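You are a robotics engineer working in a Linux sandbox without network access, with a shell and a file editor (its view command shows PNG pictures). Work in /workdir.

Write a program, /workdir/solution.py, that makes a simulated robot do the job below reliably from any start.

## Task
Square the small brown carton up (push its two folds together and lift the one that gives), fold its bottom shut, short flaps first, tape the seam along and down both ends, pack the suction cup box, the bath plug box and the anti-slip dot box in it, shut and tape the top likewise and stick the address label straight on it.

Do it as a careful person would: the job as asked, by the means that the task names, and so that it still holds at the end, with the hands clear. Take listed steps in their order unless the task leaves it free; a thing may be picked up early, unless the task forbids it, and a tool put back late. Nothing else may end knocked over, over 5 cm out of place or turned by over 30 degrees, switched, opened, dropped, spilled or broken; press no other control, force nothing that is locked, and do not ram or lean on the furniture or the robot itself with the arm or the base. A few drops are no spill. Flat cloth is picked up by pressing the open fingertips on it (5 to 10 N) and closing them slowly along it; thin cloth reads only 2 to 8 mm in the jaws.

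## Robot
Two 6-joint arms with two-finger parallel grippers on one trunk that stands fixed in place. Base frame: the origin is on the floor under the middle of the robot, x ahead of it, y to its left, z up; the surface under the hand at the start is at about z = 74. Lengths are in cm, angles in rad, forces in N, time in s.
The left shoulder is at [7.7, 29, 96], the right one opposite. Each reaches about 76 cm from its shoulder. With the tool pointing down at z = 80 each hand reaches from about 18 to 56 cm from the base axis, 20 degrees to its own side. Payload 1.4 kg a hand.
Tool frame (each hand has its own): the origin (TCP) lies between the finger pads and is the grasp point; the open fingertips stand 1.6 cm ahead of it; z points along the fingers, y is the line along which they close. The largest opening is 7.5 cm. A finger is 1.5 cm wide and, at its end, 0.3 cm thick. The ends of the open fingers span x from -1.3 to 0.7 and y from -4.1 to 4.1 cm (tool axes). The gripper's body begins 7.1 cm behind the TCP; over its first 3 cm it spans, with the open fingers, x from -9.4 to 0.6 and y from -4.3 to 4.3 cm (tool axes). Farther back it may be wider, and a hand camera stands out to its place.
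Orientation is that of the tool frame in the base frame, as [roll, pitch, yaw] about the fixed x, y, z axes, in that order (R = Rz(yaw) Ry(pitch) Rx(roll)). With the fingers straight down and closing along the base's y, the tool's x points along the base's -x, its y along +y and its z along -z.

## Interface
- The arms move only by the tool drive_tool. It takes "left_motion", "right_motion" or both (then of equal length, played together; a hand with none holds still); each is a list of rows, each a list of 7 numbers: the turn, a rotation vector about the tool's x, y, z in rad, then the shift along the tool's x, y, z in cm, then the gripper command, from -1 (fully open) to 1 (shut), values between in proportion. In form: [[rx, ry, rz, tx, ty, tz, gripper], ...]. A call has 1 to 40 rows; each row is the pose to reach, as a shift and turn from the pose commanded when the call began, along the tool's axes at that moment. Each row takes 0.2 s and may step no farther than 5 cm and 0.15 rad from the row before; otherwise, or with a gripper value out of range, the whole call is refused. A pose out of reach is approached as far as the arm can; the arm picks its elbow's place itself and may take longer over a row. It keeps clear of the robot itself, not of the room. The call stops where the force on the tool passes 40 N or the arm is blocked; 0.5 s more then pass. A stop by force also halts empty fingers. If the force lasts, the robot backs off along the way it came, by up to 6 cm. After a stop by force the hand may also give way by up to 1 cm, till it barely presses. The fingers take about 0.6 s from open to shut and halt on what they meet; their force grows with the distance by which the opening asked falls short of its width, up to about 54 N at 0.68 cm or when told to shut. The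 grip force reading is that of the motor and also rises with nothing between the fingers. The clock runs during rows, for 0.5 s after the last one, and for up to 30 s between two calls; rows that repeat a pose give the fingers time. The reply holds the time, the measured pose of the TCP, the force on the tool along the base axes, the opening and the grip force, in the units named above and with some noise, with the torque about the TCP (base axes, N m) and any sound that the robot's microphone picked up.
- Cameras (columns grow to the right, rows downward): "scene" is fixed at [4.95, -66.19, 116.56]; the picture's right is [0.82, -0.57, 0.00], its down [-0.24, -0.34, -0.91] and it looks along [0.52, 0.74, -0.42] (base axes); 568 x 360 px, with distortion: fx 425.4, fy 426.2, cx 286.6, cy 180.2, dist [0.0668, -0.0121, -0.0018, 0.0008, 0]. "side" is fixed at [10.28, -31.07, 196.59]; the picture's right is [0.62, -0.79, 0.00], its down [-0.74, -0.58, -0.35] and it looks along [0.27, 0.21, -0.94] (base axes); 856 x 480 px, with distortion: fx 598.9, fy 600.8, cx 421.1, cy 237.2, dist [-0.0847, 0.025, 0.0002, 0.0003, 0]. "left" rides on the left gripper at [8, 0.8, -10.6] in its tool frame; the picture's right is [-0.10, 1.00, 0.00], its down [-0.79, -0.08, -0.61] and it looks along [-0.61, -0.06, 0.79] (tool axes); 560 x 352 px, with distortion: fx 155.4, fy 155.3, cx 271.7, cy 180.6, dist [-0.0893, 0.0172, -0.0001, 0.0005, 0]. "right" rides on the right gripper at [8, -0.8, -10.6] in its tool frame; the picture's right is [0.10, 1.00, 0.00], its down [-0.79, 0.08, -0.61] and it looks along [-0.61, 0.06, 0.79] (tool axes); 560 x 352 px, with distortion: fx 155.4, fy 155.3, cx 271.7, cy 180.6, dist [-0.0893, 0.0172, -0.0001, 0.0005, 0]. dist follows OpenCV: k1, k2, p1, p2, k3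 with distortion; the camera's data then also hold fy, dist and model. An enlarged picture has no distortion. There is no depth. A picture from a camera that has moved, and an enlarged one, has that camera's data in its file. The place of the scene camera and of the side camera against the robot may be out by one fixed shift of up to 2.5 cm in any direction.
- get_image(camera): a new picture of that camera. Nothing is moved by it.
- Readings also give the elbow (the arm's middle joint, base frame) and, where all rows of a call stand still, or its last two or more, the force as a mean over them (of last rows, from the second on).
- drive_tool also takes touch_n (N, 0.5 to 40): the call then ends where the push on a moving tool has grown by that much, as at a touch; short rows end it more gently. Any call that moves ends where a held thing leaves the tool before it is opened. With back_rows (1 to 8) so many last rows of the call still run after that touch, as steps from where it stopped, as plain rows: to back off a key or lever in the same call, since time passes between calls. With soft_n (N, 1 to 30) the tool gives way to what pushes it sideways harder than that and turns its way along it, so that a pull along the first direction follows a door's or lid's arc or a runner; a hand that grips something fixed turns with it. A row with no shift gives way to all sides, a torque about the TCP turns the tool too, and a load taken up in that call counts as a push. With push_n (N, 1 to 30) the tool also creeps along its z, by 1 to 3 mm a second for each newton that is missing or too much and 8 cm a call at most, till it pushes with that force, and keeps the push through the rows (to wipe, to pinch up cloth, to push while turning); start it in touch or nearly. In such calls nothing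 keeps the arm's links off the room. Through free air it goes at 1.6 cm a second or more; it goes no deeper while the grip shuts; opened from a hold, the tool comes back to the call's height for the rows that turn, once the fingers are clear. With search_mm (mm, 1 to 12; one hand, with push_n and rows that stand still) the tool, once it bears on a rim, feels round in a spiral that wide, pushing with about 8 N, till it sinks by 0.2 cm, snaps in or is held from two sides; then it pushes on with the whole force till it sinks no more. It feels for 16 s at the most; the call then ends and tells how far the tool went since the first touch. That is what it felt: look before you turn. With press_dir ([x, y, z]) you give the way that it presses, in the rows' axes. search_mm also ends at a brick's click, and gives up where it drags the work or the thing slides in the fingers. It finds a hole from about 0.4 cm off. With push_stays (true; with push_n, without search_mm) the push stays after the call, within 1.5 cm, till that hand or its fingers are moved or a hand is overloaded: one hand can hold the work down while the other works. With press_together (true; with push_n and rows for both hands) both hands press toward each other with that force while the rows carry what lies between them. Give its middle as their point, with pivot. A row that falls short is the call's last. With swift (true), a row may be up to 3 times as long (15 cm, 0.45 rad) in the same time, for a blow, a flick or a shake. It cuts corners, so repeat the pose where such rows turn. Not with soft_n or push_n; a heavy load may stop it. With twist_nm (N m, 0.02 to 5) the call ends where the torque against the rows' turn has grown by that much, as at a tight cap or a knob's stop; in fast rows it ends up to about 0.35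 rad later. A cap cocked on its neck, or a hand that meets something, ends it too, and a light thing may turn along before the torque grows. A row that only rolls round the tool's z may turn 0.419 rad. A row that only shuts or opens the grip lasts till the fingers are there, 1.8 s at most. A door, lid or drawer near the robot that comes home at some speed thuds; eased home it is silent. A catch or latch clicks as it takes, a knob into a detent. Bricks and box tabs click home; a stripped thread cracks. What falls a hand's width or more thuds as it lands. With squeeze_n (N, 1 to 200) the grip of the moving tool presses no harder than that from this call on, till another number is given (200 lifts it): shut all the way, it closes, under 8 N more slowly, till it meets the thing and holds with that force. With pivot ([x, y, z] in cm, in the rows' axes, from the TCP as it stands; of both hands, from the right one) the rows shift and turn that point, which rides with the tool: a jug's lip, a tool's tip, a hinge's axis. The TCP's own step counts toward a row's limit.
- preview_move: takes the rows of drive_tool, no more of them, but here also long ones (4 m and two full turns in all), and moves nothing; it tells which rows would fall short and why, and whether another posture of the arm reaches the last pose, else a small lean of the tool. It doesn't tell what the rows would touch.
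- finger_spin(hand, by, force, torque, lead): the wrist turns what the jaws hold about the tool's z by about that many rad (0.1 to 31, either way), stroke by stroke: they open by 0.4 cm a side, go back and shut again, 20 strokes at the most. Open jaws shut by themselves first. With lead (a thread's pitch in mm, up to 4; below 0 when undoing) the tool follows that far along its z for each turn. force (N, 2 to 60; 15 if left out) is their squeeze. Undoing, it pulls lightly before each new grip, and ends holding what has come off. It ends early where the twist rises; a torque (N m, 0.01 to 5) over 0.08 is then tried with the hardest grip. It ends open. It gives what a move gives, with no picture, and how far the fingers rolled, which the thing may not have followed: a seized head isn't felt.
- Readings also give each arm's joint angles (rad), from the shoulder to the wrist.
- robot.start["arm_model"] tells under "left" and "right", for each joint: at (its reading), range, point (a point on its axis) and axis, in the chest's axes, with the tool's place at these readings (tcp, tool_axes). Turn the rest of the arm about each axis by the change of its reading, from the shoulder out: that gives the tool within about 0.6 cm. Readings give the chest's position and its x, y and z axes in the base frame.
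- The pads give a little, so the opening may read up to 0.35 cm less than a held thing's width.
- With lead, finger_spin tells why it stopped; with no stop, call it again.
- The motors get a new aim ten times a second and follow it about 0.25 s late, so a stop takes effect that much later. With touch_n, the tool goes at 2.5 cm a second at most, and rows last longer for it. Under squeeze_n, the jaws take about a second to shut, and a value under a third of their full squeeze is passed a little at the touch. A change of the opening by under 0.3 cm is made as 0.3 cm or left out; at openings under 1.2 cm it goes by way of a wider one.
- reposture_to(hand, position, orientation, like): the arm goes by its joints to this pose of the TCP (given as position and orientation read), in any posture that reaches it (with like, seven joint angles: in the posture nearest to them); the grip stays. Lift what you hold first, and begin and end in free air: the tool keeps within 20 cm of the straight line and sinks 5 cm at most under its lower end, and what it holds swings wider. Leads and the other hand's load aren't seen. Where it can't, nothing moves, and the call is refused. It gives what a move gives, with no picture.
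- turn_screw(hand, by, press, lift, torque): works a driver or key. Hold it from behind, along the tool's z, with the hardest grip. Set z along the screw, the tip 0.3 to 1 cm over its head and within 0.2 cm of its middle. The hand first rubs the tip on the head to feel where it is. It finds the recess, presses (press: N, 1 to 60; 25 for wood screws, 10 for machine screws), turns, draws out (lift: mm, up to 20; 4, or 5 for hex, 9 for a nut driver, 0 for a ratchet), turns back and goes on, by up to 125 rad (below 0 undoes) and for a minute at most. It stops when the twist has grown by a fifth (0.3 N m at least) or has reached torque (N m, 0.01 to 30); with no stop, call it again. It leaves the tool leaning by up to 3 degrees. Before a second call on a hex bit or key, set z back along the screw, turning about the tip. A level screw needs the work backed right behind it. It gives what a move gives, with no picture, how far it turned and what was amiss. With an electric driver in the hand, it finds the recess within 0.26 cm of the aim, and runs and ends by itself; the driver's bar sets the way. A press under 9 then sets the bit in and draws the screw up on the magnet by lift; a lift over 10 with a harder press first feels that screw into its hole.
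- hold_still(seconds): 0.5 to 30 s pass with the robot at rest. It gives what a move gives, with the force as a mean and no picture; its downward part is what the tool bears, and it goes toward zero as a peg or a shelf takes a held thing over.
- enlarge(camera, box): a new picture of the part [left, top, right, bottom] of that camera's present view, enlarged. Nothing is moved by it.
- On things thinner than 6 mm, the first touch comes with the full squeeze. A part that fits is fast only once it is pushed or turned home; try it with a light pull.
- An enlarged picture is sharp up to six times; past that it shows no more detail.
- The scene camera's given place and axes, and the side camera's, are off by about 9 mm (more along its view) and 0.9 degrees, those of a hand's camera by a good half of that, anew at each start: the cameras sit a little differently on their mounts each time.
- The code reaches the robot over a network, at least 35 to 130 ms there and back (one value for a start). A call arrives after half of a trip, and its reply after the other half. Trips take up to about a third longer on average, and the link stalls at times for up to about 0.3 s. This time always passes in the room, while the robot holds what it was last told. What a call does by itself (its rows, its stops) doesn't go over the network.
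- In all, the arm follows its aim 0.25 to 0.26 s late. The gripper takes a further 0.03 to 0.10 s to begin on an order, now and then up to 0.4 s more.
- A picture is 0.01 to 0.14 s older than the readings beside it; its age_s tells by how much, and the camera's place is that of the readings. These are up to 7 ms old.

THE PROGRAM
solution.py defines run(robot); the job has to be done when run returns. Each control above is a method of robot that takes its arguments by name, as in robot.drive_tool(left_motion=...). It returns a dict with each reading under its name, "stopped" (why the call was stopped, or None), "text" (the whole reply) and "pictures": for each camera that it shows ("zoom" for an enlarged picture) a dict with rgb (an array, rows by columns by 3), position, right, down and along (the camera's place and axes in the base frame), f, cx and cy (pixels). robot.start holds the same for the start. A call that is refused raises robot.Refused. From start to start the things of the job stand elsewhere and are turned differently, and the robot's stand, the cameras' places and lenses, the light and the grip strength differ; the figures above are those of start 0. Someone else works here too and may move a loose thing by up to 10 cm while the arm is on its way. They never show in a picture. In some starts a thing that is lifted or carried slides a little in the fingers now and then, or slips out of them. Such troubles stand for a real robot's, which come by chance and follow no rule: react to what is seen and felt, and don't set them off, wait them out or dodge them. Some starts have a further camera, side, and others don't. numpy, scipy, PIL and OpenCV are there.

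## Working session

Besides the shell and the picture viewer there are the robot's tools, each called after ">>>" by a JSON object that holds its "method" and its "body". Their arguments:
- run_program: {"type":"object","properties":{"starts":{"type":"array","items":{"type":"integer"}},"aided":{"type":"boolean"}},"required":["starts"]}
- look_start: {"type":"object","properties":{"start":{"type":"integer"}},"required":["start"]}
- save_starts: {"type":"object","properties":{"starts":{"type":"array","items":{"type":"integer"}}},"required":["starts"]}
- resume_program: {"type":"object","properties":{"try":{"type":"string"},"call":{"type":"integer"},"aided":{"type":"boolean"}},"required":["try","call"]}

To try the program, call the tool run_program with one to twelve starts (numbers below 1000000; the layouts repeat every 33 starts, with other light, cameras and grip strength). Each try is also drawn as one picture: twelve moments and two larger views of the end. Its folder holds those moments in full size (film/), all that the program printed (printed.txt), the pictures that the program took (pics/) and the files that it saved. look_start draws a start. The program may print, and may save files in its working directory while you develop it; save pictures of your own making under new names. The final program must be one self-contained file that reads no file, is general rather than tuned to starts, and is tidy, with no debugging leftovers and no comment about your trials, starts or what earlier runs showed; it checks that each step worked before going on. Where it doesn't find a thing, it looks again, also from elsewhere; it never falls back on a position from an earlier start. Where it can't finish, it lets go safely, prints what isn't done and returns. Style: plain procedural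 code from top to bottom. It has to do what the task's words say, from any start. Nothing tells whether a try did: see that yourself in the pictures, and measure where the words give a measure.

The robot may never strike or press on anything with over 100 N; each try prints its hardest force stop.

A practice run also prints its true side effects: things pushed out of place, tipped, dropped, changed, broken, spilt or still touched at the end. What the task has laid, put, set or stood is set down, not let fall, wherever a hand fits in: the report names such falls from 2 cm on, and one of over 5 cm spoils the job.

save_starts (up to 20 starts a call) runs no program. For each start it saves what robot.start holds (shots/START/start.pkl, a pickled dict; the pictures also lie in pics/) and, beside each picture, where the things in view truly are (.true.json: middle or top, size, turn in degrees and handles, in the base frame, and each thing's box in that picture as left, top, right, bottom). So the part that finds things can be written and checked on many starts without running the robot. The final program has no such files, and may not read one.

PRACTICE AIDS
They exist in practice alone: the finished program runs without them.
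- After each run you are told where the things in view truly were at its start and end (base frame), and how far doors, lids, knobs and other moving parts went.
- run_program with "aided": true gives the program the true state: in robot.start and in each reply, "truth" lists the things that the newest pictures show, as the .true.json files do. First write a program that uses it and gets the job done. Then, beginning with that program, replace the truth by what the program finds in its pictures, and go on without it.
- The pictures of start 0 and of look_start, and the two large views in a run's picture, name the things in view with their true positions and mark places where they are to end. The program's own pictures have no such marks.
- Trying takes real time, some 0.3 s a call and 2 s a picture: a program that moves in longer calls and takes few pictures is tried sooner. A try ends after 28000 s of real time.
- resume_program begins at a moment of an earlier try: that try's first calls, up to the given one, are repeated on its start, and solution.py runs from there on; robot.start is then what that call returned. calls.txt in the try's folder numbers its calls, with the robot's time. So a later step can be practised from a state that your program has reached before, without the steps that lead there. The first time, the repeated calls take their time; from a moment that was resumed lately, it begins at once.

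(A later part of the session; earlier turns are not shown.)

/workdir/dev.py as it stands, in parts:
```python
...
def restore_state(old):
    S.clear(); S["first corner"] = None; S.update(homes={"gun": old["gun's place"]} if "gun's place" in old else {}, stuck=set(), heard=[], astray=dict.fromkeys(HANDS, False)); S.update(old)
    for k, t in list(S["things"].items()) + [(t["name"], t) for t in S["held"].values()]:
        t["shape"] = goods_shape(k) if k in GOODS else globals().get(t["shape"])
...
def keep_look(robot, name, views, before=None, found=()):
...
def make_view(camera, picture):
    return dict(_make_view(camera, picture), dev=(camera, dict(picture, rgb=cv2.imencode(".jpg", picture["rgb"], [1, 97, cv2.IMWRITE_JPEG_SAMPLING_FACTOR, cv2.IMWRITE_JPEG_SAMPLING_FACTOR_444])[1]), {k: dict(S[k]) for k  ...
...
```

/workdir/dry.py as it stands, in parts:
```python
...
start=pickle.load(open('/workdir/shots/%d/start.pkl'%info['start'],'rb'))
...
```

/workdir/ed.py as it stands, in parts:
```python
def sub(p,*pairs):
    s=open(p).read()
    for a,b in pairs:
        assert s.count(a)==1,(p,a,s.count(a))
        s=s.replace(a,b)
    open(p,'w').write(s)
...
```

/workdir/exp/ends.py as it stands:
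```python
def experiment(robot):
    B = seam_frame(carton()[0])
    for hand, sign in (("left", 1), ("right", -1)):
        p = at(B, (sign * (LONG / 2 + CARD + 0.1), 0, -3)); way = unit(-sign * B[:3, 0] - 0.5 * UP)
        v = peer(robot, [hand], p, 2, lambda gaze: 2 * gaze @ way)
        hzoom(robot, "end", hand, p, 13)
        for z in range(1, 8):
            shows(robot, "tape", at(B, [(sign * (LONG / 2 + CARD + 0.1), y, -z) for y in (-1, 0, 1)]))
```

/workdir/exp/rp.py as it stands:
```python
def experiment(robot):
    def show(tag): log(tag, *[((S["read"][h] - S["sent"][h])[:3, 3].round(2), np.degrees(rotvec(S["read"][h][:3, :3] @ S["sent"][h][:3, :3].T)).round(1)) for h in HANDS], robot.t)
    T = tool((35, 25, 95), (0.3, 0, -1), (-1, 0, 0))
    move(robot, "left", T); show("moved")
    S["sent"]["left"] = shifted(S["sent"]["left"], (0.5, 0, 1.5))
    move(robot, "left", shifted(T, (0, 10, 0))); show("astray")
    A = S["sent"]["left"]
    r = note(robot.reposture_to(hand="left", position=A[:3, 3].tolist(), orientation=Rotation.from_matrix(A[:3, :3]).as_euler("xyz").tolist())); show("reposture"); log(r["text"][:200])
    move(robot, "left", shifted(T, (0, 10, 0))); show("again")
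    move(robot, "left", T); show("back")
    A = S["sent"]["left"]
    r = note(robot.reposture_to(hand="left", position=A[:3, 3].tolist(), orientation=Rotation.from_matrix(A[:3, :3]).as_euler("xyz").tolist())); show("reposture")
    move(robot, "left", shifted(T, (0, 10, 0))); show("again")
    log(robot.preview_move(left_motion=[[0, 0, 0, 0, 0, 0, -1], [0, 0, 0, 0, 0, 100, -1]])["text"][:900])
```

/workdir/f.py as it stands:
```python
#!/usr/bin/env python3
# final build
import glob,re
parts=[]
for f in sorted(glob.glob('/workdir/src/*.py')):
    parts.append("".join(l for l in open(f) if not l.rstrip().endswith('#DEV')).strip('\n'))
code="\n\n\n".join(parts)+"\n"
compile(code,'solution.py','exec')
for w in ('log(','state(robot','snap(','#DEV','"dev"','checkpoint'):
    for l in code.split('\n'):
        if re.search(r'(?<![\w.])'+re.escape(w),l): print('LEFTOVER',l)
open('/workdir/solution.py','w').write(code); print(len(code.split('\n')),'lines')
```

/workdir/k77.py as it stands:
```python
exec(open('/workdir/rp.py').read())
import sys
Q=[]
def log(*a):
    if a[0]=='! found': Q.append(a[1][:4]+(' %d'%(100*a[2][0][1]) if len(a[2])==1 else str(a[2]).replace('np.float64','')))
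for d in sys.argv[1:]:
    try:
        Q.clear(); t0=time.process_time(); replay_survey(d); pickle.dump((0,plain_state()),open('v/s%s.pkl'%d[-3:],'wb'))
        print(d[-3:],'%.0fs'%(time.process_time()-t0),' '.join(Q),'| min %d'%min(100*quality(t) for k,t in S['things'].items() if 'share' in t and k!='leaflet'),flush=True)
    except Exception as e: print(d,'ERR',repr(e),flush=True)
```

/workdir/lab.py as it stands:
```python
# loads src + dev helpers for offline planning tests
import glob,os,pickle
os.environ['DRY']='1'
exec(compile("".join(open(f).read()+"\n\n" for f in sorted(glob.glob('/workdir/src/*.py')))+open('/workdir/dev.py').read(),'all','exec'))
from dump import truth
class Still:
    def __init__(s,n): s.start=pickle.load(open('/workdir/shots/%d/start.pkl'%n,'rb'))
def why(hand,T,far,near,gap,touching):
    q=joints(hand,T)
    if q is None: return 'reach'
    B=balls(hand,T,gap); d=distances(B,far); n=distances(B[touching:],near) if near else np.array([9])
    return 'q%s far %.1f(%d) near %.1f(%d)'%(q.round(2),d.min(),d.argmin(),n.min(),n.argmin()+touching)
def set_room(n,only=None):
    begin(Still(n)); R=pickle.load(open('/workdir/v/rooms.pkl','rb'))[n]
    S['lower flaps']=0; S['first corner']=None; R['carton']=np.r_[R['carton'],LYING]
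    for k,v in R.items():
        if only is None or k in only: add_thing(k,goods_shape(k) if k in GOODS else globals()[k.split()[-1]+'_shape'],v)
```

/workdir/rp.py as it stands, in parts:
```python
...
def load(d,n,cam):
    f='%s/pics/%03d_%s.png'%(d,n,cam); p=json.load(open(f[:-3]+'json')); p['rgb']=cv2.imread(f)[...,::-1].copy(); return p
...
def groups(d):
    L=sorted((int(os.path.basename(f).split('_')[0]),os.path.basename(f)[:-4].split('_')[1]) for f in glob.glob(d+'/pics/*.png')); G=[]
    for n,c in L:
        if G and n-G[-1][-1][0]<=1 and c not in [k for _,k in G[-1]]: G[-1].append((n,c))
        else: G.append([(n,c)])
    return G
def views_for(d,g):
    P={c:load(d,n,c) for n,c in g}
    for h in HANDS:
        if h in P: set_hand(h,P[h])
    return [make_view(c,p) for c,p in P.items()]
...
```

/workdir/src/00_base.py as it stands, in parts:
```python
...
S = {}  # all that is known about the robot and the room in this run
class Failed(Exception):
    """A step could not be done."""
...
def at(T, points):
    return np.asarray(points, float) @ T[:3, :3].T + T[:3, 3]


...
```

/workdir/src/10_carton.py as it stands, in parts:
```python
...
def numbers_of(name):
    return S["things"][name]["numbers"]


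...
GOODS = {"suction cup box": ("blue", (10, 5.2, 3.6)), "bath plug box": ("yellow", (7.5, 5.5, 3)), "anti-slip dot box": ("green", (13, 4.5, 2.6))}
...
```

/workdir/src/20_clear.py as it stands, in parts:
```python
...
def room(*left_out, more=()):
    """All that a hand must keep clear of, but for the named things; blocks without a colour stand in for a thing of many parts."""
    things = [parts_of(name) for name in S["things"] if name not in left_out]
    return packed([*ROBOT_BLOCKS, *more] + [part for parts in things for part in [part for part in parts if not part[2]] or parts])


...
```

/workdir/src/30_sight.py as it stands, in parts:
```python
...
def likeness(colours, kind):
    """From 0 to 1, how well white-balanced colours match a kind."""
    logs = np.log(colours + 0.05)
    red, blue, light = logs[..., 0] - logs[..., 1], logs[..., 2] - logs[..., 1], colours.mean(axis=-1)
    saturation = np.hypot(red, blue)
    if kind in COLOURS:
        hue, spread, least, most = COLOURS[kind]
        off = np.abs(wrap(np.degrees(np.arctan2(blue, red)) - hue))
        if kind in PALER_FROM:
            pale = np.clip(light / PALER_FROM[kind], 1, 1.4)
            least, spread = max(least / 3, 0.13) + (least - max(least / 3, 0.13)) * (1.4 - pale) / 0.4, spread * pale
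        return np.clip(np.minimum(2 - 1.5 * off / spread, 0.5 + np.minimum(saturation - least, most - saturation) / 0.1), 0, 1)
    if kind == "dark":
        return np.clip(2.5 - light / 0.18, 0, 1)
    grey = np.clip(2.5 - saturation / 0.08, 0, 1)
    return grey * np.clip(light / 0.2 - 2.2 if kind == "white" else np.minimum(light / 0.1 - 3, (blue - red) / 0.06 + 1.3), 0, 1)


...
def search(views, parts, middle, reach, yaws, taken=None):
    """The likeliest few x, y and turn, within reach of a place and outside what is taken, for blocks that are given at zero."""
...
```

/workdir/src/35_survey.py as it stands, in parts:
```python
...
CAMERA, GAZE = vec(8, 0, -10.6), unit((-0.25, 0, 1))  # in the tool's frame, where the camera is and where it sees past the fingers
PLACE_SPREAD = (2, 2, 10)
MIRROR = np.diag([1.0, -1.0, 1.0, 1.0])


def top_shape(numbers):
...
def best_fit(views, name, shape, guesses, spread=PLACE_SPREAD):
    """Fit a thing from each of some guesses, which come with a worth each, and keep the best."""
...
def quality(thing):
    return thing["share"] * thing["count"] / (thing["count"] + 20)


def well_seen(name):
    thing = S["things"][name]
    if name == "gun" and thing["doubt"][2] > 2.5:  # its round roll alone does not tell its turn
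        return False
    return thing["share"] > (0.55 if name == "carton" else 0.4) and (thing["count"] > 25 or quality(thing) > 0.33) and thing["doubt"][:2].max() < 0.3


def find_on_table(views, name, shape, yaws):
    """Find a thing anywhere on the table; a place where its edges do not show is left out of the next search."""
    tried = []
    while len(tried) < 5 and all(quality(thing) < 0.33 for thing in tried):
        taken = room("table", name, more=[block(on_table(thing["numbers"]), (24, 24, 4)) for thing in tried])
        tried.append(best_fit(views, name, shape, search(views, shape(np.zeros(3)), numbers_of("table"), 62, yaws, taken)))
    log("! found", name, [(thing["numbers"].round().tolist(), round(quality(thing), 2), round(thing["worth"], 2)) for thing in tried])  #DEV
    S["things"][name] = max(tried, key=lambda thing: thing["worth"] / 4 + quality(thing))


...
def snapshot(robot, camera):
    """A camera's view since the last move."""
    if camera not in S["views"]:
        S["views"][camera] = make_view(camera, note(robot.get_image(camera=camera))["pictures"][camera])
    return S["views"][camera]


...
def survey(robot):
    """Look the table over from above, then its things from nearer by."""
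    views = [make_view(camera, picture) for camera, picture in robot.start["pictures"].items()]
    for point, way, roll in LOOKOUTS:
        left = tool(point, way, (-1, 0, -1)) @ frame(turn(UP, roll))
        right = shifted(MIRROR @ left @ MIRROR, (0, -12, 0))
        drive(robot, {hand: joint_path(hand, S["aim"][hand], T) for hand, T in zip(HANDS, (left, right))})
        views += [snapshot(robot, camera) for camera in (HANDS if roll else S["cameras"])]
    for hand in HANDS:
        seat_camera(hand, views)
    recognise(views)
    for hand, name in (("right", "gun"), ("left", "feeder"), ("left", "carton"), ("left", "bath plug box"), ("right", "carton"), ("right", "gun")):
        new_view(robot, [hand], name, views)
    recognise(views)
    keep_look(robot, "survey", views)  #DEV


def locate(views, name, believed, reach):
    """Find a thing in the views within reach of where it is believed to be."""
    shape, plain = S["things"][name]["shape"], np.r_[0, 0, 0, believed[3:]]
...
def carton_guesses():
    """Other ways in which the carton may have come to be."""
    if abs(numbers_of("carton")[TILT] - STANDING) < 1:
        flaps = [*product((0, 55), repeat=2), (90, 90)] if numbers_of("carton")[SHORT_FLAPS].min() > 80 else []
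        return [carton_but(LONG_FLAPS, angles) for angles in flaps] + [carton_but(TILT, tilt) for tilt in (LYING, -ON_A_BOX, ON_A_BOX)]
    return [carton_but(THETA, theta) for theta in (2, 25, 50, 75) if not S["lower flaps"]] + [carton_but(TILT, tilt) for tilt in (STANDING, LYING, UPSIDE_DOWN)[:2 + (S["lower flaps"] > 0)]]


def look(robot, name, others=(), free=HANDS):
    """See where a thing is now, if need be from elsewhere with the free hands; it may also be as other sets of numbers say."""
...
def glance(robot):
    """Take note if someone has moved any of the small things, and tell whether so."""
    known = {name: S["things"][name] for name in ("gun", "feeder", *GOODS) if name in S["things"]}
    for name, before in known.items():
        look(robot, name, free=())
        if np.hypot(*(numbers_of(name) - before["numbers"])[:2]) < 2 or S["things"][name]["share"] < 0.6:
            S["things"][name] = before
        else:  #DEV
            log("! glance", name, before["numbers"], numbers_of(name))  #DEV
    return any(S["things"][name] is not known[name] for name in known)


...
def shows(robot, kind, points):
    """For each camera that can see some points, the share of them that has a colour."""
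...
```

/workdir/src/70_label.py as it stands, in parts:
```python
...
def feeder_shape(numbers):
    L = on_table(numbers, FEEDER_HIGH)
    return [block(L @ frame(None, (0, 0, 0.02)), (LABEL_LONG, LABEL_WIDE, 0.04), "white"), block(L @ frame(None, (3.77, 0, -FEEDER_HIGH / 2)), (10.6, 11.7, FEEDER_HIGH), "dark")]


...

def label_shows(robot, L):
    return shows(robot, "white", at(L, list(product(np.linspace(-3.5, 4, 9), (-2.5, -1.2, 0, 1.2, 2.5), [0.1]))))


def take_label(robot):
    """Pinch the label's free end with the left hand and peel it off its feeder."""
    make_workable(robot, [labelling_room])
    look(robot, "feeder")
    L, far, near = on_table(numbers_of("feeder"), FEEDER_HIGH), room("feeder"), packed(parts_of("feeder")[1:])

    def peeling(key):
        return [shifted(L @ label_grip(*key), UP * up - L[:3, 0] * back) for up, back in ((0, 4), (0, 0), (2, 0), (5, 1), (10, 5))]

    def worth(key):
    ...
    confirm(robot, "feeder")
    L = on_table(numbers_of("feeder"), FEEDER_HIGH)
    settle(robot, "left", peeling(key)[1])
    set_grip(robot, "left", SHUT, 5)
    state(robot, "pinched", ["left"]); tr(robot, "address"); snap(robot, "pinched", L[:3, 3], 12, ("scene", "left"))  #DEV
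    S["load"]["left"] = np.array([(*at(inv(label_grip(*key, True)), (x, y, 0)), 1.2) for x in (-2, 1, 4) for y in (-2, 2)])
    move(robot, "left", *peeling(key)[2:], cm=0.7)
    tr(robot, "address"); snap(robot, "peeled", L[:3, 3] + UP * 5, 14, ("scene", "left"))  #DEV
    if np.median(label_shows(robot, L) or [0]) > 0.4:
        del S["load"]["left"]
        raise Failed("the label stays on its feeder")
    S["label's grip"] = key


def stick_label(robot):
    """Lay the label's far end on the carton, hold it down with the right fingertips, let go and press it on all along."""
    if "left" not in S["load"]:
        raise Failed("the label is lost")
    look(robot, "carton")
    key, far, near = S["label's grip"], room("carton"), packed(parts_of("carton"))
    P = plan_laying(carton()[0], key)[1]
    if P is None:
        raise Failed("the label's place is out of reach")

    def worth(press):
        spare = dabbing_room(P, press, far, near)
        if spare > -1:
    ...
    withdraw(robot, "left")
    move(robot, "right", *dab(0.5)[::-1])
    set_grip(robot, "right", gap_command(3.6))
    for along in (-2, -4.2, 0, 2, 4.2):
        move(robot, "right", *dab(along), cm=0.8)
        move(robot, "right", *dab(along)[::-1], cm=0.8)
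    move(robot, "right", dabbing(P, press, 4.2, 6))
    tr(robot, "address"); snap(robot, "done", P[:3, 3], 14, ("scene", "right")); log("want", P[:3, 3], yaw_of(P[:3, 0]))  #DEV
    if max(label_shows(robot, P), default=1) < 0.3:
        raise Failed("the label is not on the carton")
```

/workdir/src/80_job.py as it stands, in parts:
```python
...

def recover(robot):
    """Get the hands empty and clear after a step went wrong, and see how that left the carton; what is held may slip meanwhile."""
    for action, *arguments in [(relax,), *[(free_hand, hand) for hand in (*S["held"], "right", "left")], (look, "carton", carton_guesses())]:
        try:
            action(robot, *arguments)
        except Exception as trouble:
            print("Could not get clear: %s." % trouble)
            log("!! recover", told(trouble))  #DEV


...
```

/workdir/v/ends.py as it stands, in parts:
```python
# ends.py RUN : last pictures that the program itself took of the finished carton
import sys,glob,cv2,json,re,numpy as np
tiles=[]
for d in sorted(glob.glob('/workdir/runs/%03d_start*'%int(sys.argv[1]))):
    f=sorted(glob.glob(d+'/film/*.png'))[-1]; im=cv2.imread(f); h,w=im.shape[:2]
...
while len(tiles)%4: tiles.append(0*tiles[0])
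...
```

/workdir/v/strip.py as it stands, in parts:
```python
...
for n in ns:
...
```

```bash
cd /workdir && cat > k83.py <<'E'
exec(open('/workdir/rp.py').read())
import sys
def load_look(f):
    name,st,before,vs,truth=pickle.load(open(f,'rb'))
    restore_state(st); keep={k:dict(S[k]) for k in ("read","pose","gap","load","skew")}; V=[]
    for cam,pic,state_ in vs:
        S.update(state_); V.append(_make_view(cam,dict(pic,rgb=cv2.imdecode(pic['rgb'],1))))
    S.update(keep); return V
old=likeness
def varB(colours,kind):
    light=colours.mean(axis=-1)
    if kind=='dark': return np.clip(1.6-light/0.55,0,1)
    if kind=='white':
        logs=np.log(colours+.05); sat=np.hypot(logs[...,0]-logs[...,1],logs[...,2]-logs[...,1])
        return np.clip(2.5-sat/.08,0,1)*np.clip(light/0.7-0.5,0,1)
    return old(colours,kind)
fs={f.split('start')[1].split('/')[0]:f for f in sorted(glob.glob('runs/*/look_*surv.pkl'))}
keys=(['422']+list(fs)[::-1][:19])[int(sys.argv[1])::2]
for k in keys:
    if k=='422':
        d='runs/102_start422'; restore_state(pickle.load(open('v/s422.pkl','rb'))[1]); V=[v for g in groups(d)[:10] for v in views_for(d,g)]; numbers_of('feeder')[:]=50.4,17.2,-4
    else: V=load_look(fs[k])
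    true=numbers_of('feeder').copy(); out=k
    for scale in ((1,) if k=='422' else (1,2,0.6)):
        W=[dict(v,rgb=v['rgb']*scale) for v in V]
        for likeness in (old,varB):
            g=search(W,feeder_shape(np.zeros(3)),numbers_of('table'),62,numbers_of('table')[2]+np.arange(-70,71,10),room('table','feeder',*GOODS,'roll','other roll'))
            t=best_fit(W,'feeder',feeder_shape,g[:2]); e=np.hypot(*(t['numbers']-true)[:2])
            out+=' w%2d q%2d e%.1f'%(100*g[0][0],100*quality(t),e)
        out+=' |'
    likeness=old
    print(out,flush=True)
E
export OMP_NUM_THREADS=1; time (python k83.py 0 & python k83.py 1; wait)
```

```text
422 w14 q10 e36.8 w23 q76 e0.0 |
417 w36 q76 e0.0 w40 q86 e0.0 | w12 q 8 e26.8 w19 q69 e0.0 | w48 q82 e0.1 w24 q76 e0.1 |
412 w31 q68 e0.0 w38 q82 e0.0 | w12 q11 e14.7 w17 q64 e0.0 | w46 q81 e0.0 w27 q77 e0.0 |
410 w32 q63 e0.0 w42 q86 e0.1 | w10 q27 e0.2 w15 q57 e0.1 | w55 q84 e0.1 w30 q79 e0.1 |
408 w29 q63 e0.0 w37 q87 e0.0 | w12 q24 e0.1 w17 q57 e0.0 | w46 q83 e0.0 w27 q79 e0.0 |
398 w37 q79 e0.0 w39 q89 e0.0 | w17 q15 e27.8 w15 q72 e0.0 | w47 q86 e0.0 w21 q79 e0.1 |
394 w36 q74 e0.0 w43 q87 e0.0 | w12 q22 e1.5 w18 q64 e0.0 | w51 q83 e0.0 w30 q80 e0.1 |
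393 w40 q70 e0.1 w44 q80 e0.1 | w11 q 0 e24.1 w19 q62 e0.1 | w51 q77 e0.0 w26 q71 e0.1 |
386 w27 q65 e0.0 w31 q85 e0.0 | w15 q 7 e36.6 w16 q56 e0.0 | w39 q81 e0.0 w24 q77 e0.0 |
384 w35 q72 e0.0 w41 q82 e0.0 | w12 q14 e14.5 w16 q69 e0.0 | w46 q79 e0.0 w21 q69 e0.0 |
383 w36 q74 e0.0 w40 q85 e0.0 | w12 q26 e0.1 w20 q69 e0.0 | w50 q84 e0.0 w24 q78 e0.1 |
381 w34 q79 e0.0 w37 q85 e0.0 | w11 q28 e0.1 w19 q72 e0.0 | w42 q82 e0.0 w22 q75 e0.0 |
377 w36 q71 e0.1 w43 q81 e0.2 | w11 q15 e16.2 w17 q64 e0.1 | w53 q79 e0.2 w28 q74 e0.3 |
375 w30 q65 e0.0 w36 q85 e0.1 | w16 q 8 e41.1 w15 q58 e0.0 | w44 q80 e0.0 w23 q74 e0.1 |
372 w40 q84 e0.0 w37 q84 e0.0 | w10 q34 e0.0 w23 q84 e0.0 | w34 q74 e0.0 w15 q58 e0.0 |
369 w32 q69 e0.0 w41 q86 e0.1 | w17 q10 e33.9 w16 q64 e0.0 | w51 q84 e0.1 w27 q79 e0.1 |
366 w40 q67 e0.1 w45 q81 e0.1 | w12 q11 e80.7 w21 q62 e0.1 | w53 q79 e0.1 w30 q75 e0.2 |
365 w31 q66 e0.1 w39 q83 e0.1 | w17 q33 e0.1 w20 q60 e0.1 | w48 q81 e0.1 w29 q76 e0.1 |
364 w27 q70 e0.0 w35 q87 e0.0 | w15 q 9 e34.1 w14 q14 e33.1 | w47 q85 e0.1 w22 q83 e0.0 |
359 w34 q61 e0.1 w43 q90 e0.2 | w21 q19 e63.4 w18 q26 e2.1 | w53 q89 e0.2 w31 q85 e0.3 |
real	1m1.886s
user	1m58.038s
sys	0m0.564s
```

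```bash
cd /workdir && python - <<'E'
from ed import *
sub('src/30_sight.py', ('''        return np.clip(2.5 - light / 0.18, 0, 1)
    grey = np.clip(2.5 - saturation / 0.08, 0, 1)
    return grey * np.clip(light / 0.2 - 2.2 if kind == "white" else np.minimum(light / 0.1 - 3, (blue - red) / 0.06 + 1.3), 0, 1)
''','''        return np.clip(1.6 - light / 0.55, 0, 1)
    greys = {"white": light / 0.2 - 2.2, "bright": light / 0.7 - 0.5, "cool grey": np.minimum(light / 0.1 - 3, (blue - red) / 0.06 + 1.3)}
    return np.clip(2.5 - saturation / 0.08, 0, 1) * np.clip(greys[kind], 0, 1)
'''))
sub('src/70_label.py', ('''0.04), "white"), block''','''0.04), "bright"), block'''),
('''def label_shows(robot, L):
    return shows(robot, "white", at(L, list(product(np.linspace(-3.5, 4, 9), (-2.5, -1.2, 0, 1.2, 2.5), [0.1]))))
''','''def label_points(L, first):
    """Points on the label, from some place along it to its far end."""
    return at(L, list(product(np.linspace(first, 4, 9), (-2.5, -1.2, 0, 1.2, 2.5), [0.1])))
'''),
('''    if np.median(label_shows(robot, L) or [0]) > 0.4:''','''    if min(shows(robot, "bright", label_points(L, 0.5)), default=0) > 0.55:'''),
('''        raise Failed("the label is lost")
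''','''        take_label(robot)
'''),
('''    if max(label_shows(robot, P), default=1) < 0.3:''','''    if max(shows(robot, "white", label_points(P, -3.5)), default=1) < 0.3:'''))
sub('src/35_survey.py', ('''    views = [make_view(camera, picture) for camera, picture in robot.start["pictures"].items()]
''','''    views = [snapshot(robot, camera) for camera in robot.start["pictures"]]
'''), ('''    keep_look(robot, "survey", views)  #DEV
''','''    keep_look(robot, "survey", views)  #DEV
    for name in ("carton", *SMALL_THINGS):
        if quality(S["things"][name]) < LIKELY:
            look(robot, name)
'''), ('''PLACE_SPREAD = (2, 2, 10)
''','''PLACE_SPREAD = (2, 2, 10)
SMALL_THINGS = ("gun", "feeder", *GOODS)
LIKELY = 0.33  # a fit of less quality may be a chance likeness
'''), ('''quality(thing) > 0.33) and''','''quality(thing) > LIKELY) and'''), ('''all(quality(thing) < 0.33 for''','''all(quality(thing) < LIKELY for'''),
('''for name in ("gun", "feeder", *GOODS) if name in S["things"]}''','''for name in SMALL_THINGS if name in S["things"]}'''))
sub('src/80_job.py', ('''def recover(robot):''','''def check_carton(robot):
    look(robot, "carton", carton_guesses())


def recover(robot):'''), ('''(look, "carton", carton_guesses())]:''','''(check_carton,)]:'''))
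E
grep -n "label_shows" -r src dev.py dry.py plan.py; export OMP_NUM_THREADS=1
(python k77.py runs/102_start41[89] runs/102_start42[0-3] > v/sv_a.txt 2>&1 &) ; (python k77.py runs/102_start42[4-9] > v/sv_b.txt 2>&1 &)
for s in 421 423 426 428; do echo $s $(grep -n reposture runs/102_start$s/calls.txt | cut -d: -f1); done;  ls runs/102_start423/pics/*side.png | sed 's/.*\///; s/_side.png//' | sort -n | tr '\n' ' '; python v/strip.py 102_start423 side 235 345 150 20 650 460 280
```

```text
421
423 264 267 270 294 296 299 303 305 308 311 317 332 335 338
426 76 96 125 127
428 133 135 641 644
000 005 030 036 046 055 062 076 091 098 108 112 118 127 139 146 162 168 176 184 189 197 202 207 237 245 254 259 268 273 278 283 297 301 307 315 340 346 368 373 382 395 400 408 417 423 432 448 453 460 469 475 484 497 503 512 522 530 545 550 558 563 568 597 603 612 620 625 632 637 664 
```

View /workdir/v/a.jpg

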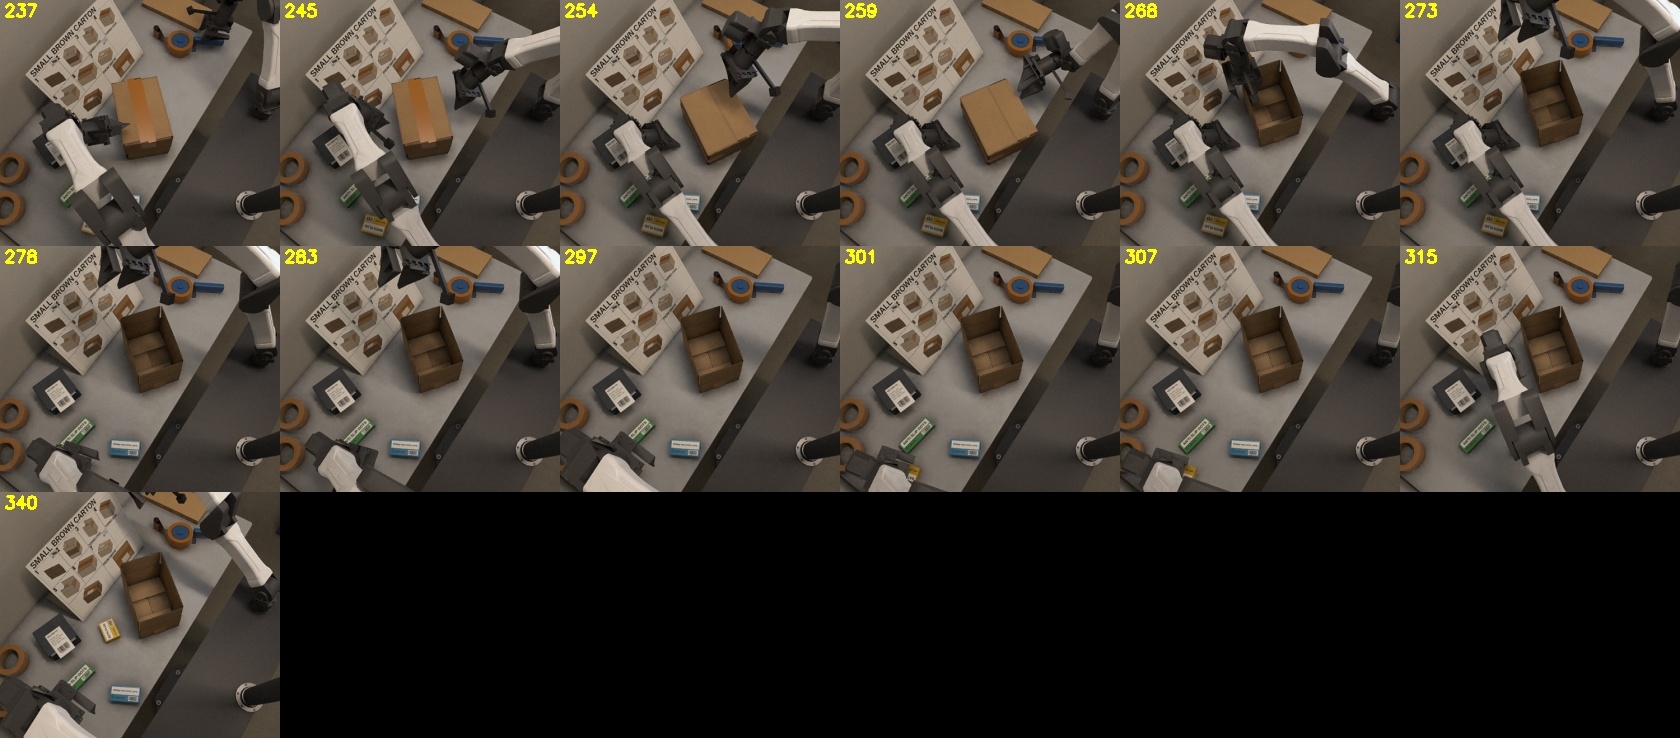

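```bash
cd /workdir && cat v/sv_a.txt v/sv_b.txt | cut -c1-220 | tail -60; ps aux | grep k77 | head -3
```

```text
agent    21102  0.0  0.0   4320  2632 ?        S    01:05   0:00 grep k77
```

```bash
cd /workdir && cat k77.py && cat rp.py && ls runs | tail -5
```

```text
exec(open('/workdir/rp.py').read())
import sys
Q=[]
def log(*a):
    if a[0]=='! found': Q.append(a[1][:4]+(' %d'%(100*a[2][0][1]) if len(a[2])==1 else str(a[2]).replace('np.float64','')))
for d in sys.argv[1:]:
    try:
        Q.clear(); t0=time.process_time(); replay_survey(d); pickle.dump((0,plain_state()),open('v/s%s.pkl'%d[-3:],'wb'))
        print(d[-3:],'%.0fs'%(time.process_time()-t0),' '.join(Q),'| min %d'%min(100*quality(t) for k,t in S['things'].items() if 'share' in t and k!='leaflet'),flush=True)
    except Exception as e: print(d,'ERR',repr(e),flush=True)
# offline replay of the sight on a final run's pictures
exec(open('/workdir/lab.py').read())
import json,os,time
def load(d,n,cam):
    f='%s/pics/%03d_%s.png'%(d,n,cam); p=json.load(open(f[:-3]+'json')); p['rgb']=cv2.imread(f)[...,::-1].copy(); return p
def mount(h):
    s=1 if h=='left' else -1
    R=Rotation.from_matrix(np.column_stack([(-.10*s,1,0),(-.79,-.08*s,-.61),(-.61,-.06*s,.79)])).as_matrix()
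    return frame(R,(8,.8*s,-10.6))
def set_hand(h,p):
    T=frame(Rotation.from_matrix(np.column_stack([p[a] for a in ('right','down','along')])).as_matrix(),p['position'])@inv(mount(h))
    S['read'][h]=T; S['pose'][h]=S['aim'][h]=arm_chain(h,joints(h,T,AS_READ))[0]
def groups(d):
    L=sorted((int(os.path.basename(f).split('_')[0]),os.path.basename(f)[:-4].split('_')[1]) for f in glob.glob(d+'/pics/*.png')); G=[]
    for n,c in L:
        if G and n-G[-1][-1][0]<=1 and c not in [k for _,k in G[-1]]: G[-1].append((n,c))
        else: G.append([(n,c)])
    return G
def views_for(d,g):
    P={c:load(d,n,c) for n,c in g}
    for h in HANDS:
        if h in P: set_hand(h,P[h])
    return [make_view(c,p) for c,p in P.items()]
def replay_survey(d):
    S.clear(); S.update(read={}, pose={}, aim={}, force={}, gap=dict.fromkeys(HANDS,7.5), load={}, held={}, things={}, homes={}, stuck=set(), cameras={}, views={}, heard=[], grip=dict.fromkeys(HANDS, OPEN), skew=dict.fromkeys(HANDS, AS_READ))
    G=groups(d); views=[v for g in G[:4] for v in views_for(d,g)]
    for h in HANDS: seat_camera(h,views)
    k=4
    recognise(views)
    while len(G[k])==1: views+=views_for(d,G[k]); k+=1
    recognise(views)
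    return G[k:]
102_start425
102_start426
102_start427
102_start428
102_start429
```

```bash
cd /workdir && ./f.py; diff old/final_102.py solution.py; cp old/final_102.py solution.py
```

```text
LEFTOVER COLOURS = {  # hue, its spread, least and most saturation, in the plane of log(red / green) and log(blue / green)
2700 lines
716,718c716,718
<         return np.clip(2.5 - light / 0.18, 0, 1)
<     grey = np.clip(2.5 - saturation / 0.08, 0, 1)
<     return grey * np.clip(light / 0.2 - 2.2 if kind == "white" else np.minimum(light / 0.1 - 3, (blue - red) / 0.06 + 1.3), 0, 1)
---
>         return np.clip(1.6 - light / 0.55, 0, 1)
>     greys = {"white": light / 0.2 - 2.2, "bright": light / 0.7 - 0.5, "cool grey": np.minimum(light / 0.1 - 3, (blue - red) / 0.06 + 1.3)}
>     return np.clip(2.5 - saturation / 0.08, 0, 1) * np.clip(greys[kind], 0, 1)
1018a1019,1020
> SMALL_THINGS = ("gun", "feeder", *GOODS)
> LIKELY = 0.33  # a fit of less quality may be a chance likeness
1086c1088,1097
<     return thing["share"] > (0.55 if name == "carton" else 0.4) and (thing["count"] > 25 or quality(thing) > 0.33) and thing["doubt"][:2].max() < 0.3
---
>     return thing["share"] > (0.55 if name == "carton" else 0.4) and (thing["count"] > 25 or quality(thing) > LIKELY) and thing["doubt"][:2].max() < 0.3
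> 
> 
> def find_on_table(views, name, shape, yaws):
>     """Find a thing anywhere on the table; a place where its edges do not show is left out of the next search."""
>     tried = []
>     while len(tried) < 5 and all(quality(thing) < LIKELY for thing in tried):
>         taken = room("table", name, more=[block(on_table(thing["numbers"]), (24, 24, 4)) for thing in tried])
>         tried.append(best_fit(views, name, shape, search(views, shape(np.zeros(3)), numbers_of("table"), 62, yaws, taken)))
>     S["things"][name] = max(tried, key=lambda thing: thing["worth"] / 4 + quality(thing))
1106c1117
<         best_fit(views, name, shape, search(views, shape(zero), table, 62, table[2] + np.array(yaws), room("table")))
---
>         find_on_table(views, name, shape, table[2] + np.array(yaws))
1156c1167
<     views = [make_view(camera, picture) for camera, picture in robot.start["pictures"].items()]
---
>     views = [snapshot(robot, camera) for camera in robot.start["pictures"]]
1167a1179,1181
>     for name in ("carton", *SMALL_THINGS):
>         if quality(S["things"][name]) < LIKELY:
>             look(robot, name)
1210c1224
<     known = {name: S["things"][name] for name in ("gun", "feeder", *GOODS) if name in S["things"]}
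---
>     known = {name: S["things"][name] for name in SMALL_THINGS if name in S["things"]}
2286a2301
> ENTRY = dict(zip(PACKING, (5.5, 1.6, -2.2)))  # so far along the carton a box goes in, for the gripper's back to pass the short flap behind it
2301,2302c2316,2318
<     raised = GOODS[name][1][1] / 2 * sin(abs(tilt))
<     steps = ((0, 0.7 * along, 19, 0), (0, 0.75 * along, 7, 0), (across, along, 4.8 - 3 * raised, tilt), (across, along, raised + 0.2, tilt))
---
>     (long, wide, _), lean = GOODS[name][1], numbers_of("carton")[FLAPS][RIGHT if way > 0 else LEFT]
>     raised, entry = wide / 2 * sin(abs(tilt)), min(ENTRY[name] + FLAP * sin(max(lean, 0)), (LONG - long) / 2 - 1.5)
>     steps = ((0, entry, 19, 0), (0, entry, 6.3, 0), (across, along, 4.8 - 3 * raised, tilt), (across, along, raised + 0.2, tilt))
2413c2429
<     return [block(L @ frame(None, (0, 0, 0.02)), (LABEL_LONG, LABEL_WIDE, 0.04), "white"), block(L @ frame(None, (3.77, 0, -FEEDER_HIGH / 2)), (10.6, 11.7, FEEDER_HIGH), "dark")]
---
>     return [block(L @ frame(None, (0, 0, 0.02)), (LABEL_LONG, LABEL_WIDE, 0.04), "bright"), block(L @ frame(None, (3.77, 0, -FEEDER_HIGH / 2)), (10.6, 11.7, FEEDER_HIGH), "dark")]
2455,2456c2471,2473
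< def label_shows(robot, L):
<     return shows(robot, "white", at(L, list(product(np.linspace(-3.5, 4, 9), (-2.5, -1.2, 0, 1.2, 2.5), [0.1]))))
---
> def label_points(L, first):
>     """Points on the label, from some place along it to its far end."""
>     return at(L, list(product(np.linspace(first, 4, 9), (-2.5, -1.2, 0, 1.2, 2.5), [0.1])))
2483c2500
<     if np.median(label_shows(robot, L) or [0]) > 0.4:
---
>     if min(shows(robot, "bright", label_points(L, 0.5)), default=0) > 0.55:
2492c2509
<         raise Failed("the label is lost")
---
>         take_label(robot)
2528c2545
<     if max(label_shows(robot, P), default=1) < 0.3:
---
>     if max(shows(robot, "white", label_points(P, -3.5)), default=1) < 0.3:
2647a2665,2668
> def check_carton(robot):
>     look(robot, "carton", carton_guesses())
> 
> 
2650c2671
<     for action, *arguments in [(relax,), *[(free_hand, hand) for hand in (*S["held"], "right", "left")], (look, "carton", carton_guesses())]:
---
>     for action, *arguments in [(relax,), *[(free_hand, hand) for hand in (*S["held"], "right", "left")], (check_carton,)]:
```

```bash
cd /workdir && python v/ends.py 102; ls -la v/a.jpg
```

```text
-rw-r--r-- 1 agent agent 199419 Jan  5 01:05 v/a.jpg
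```

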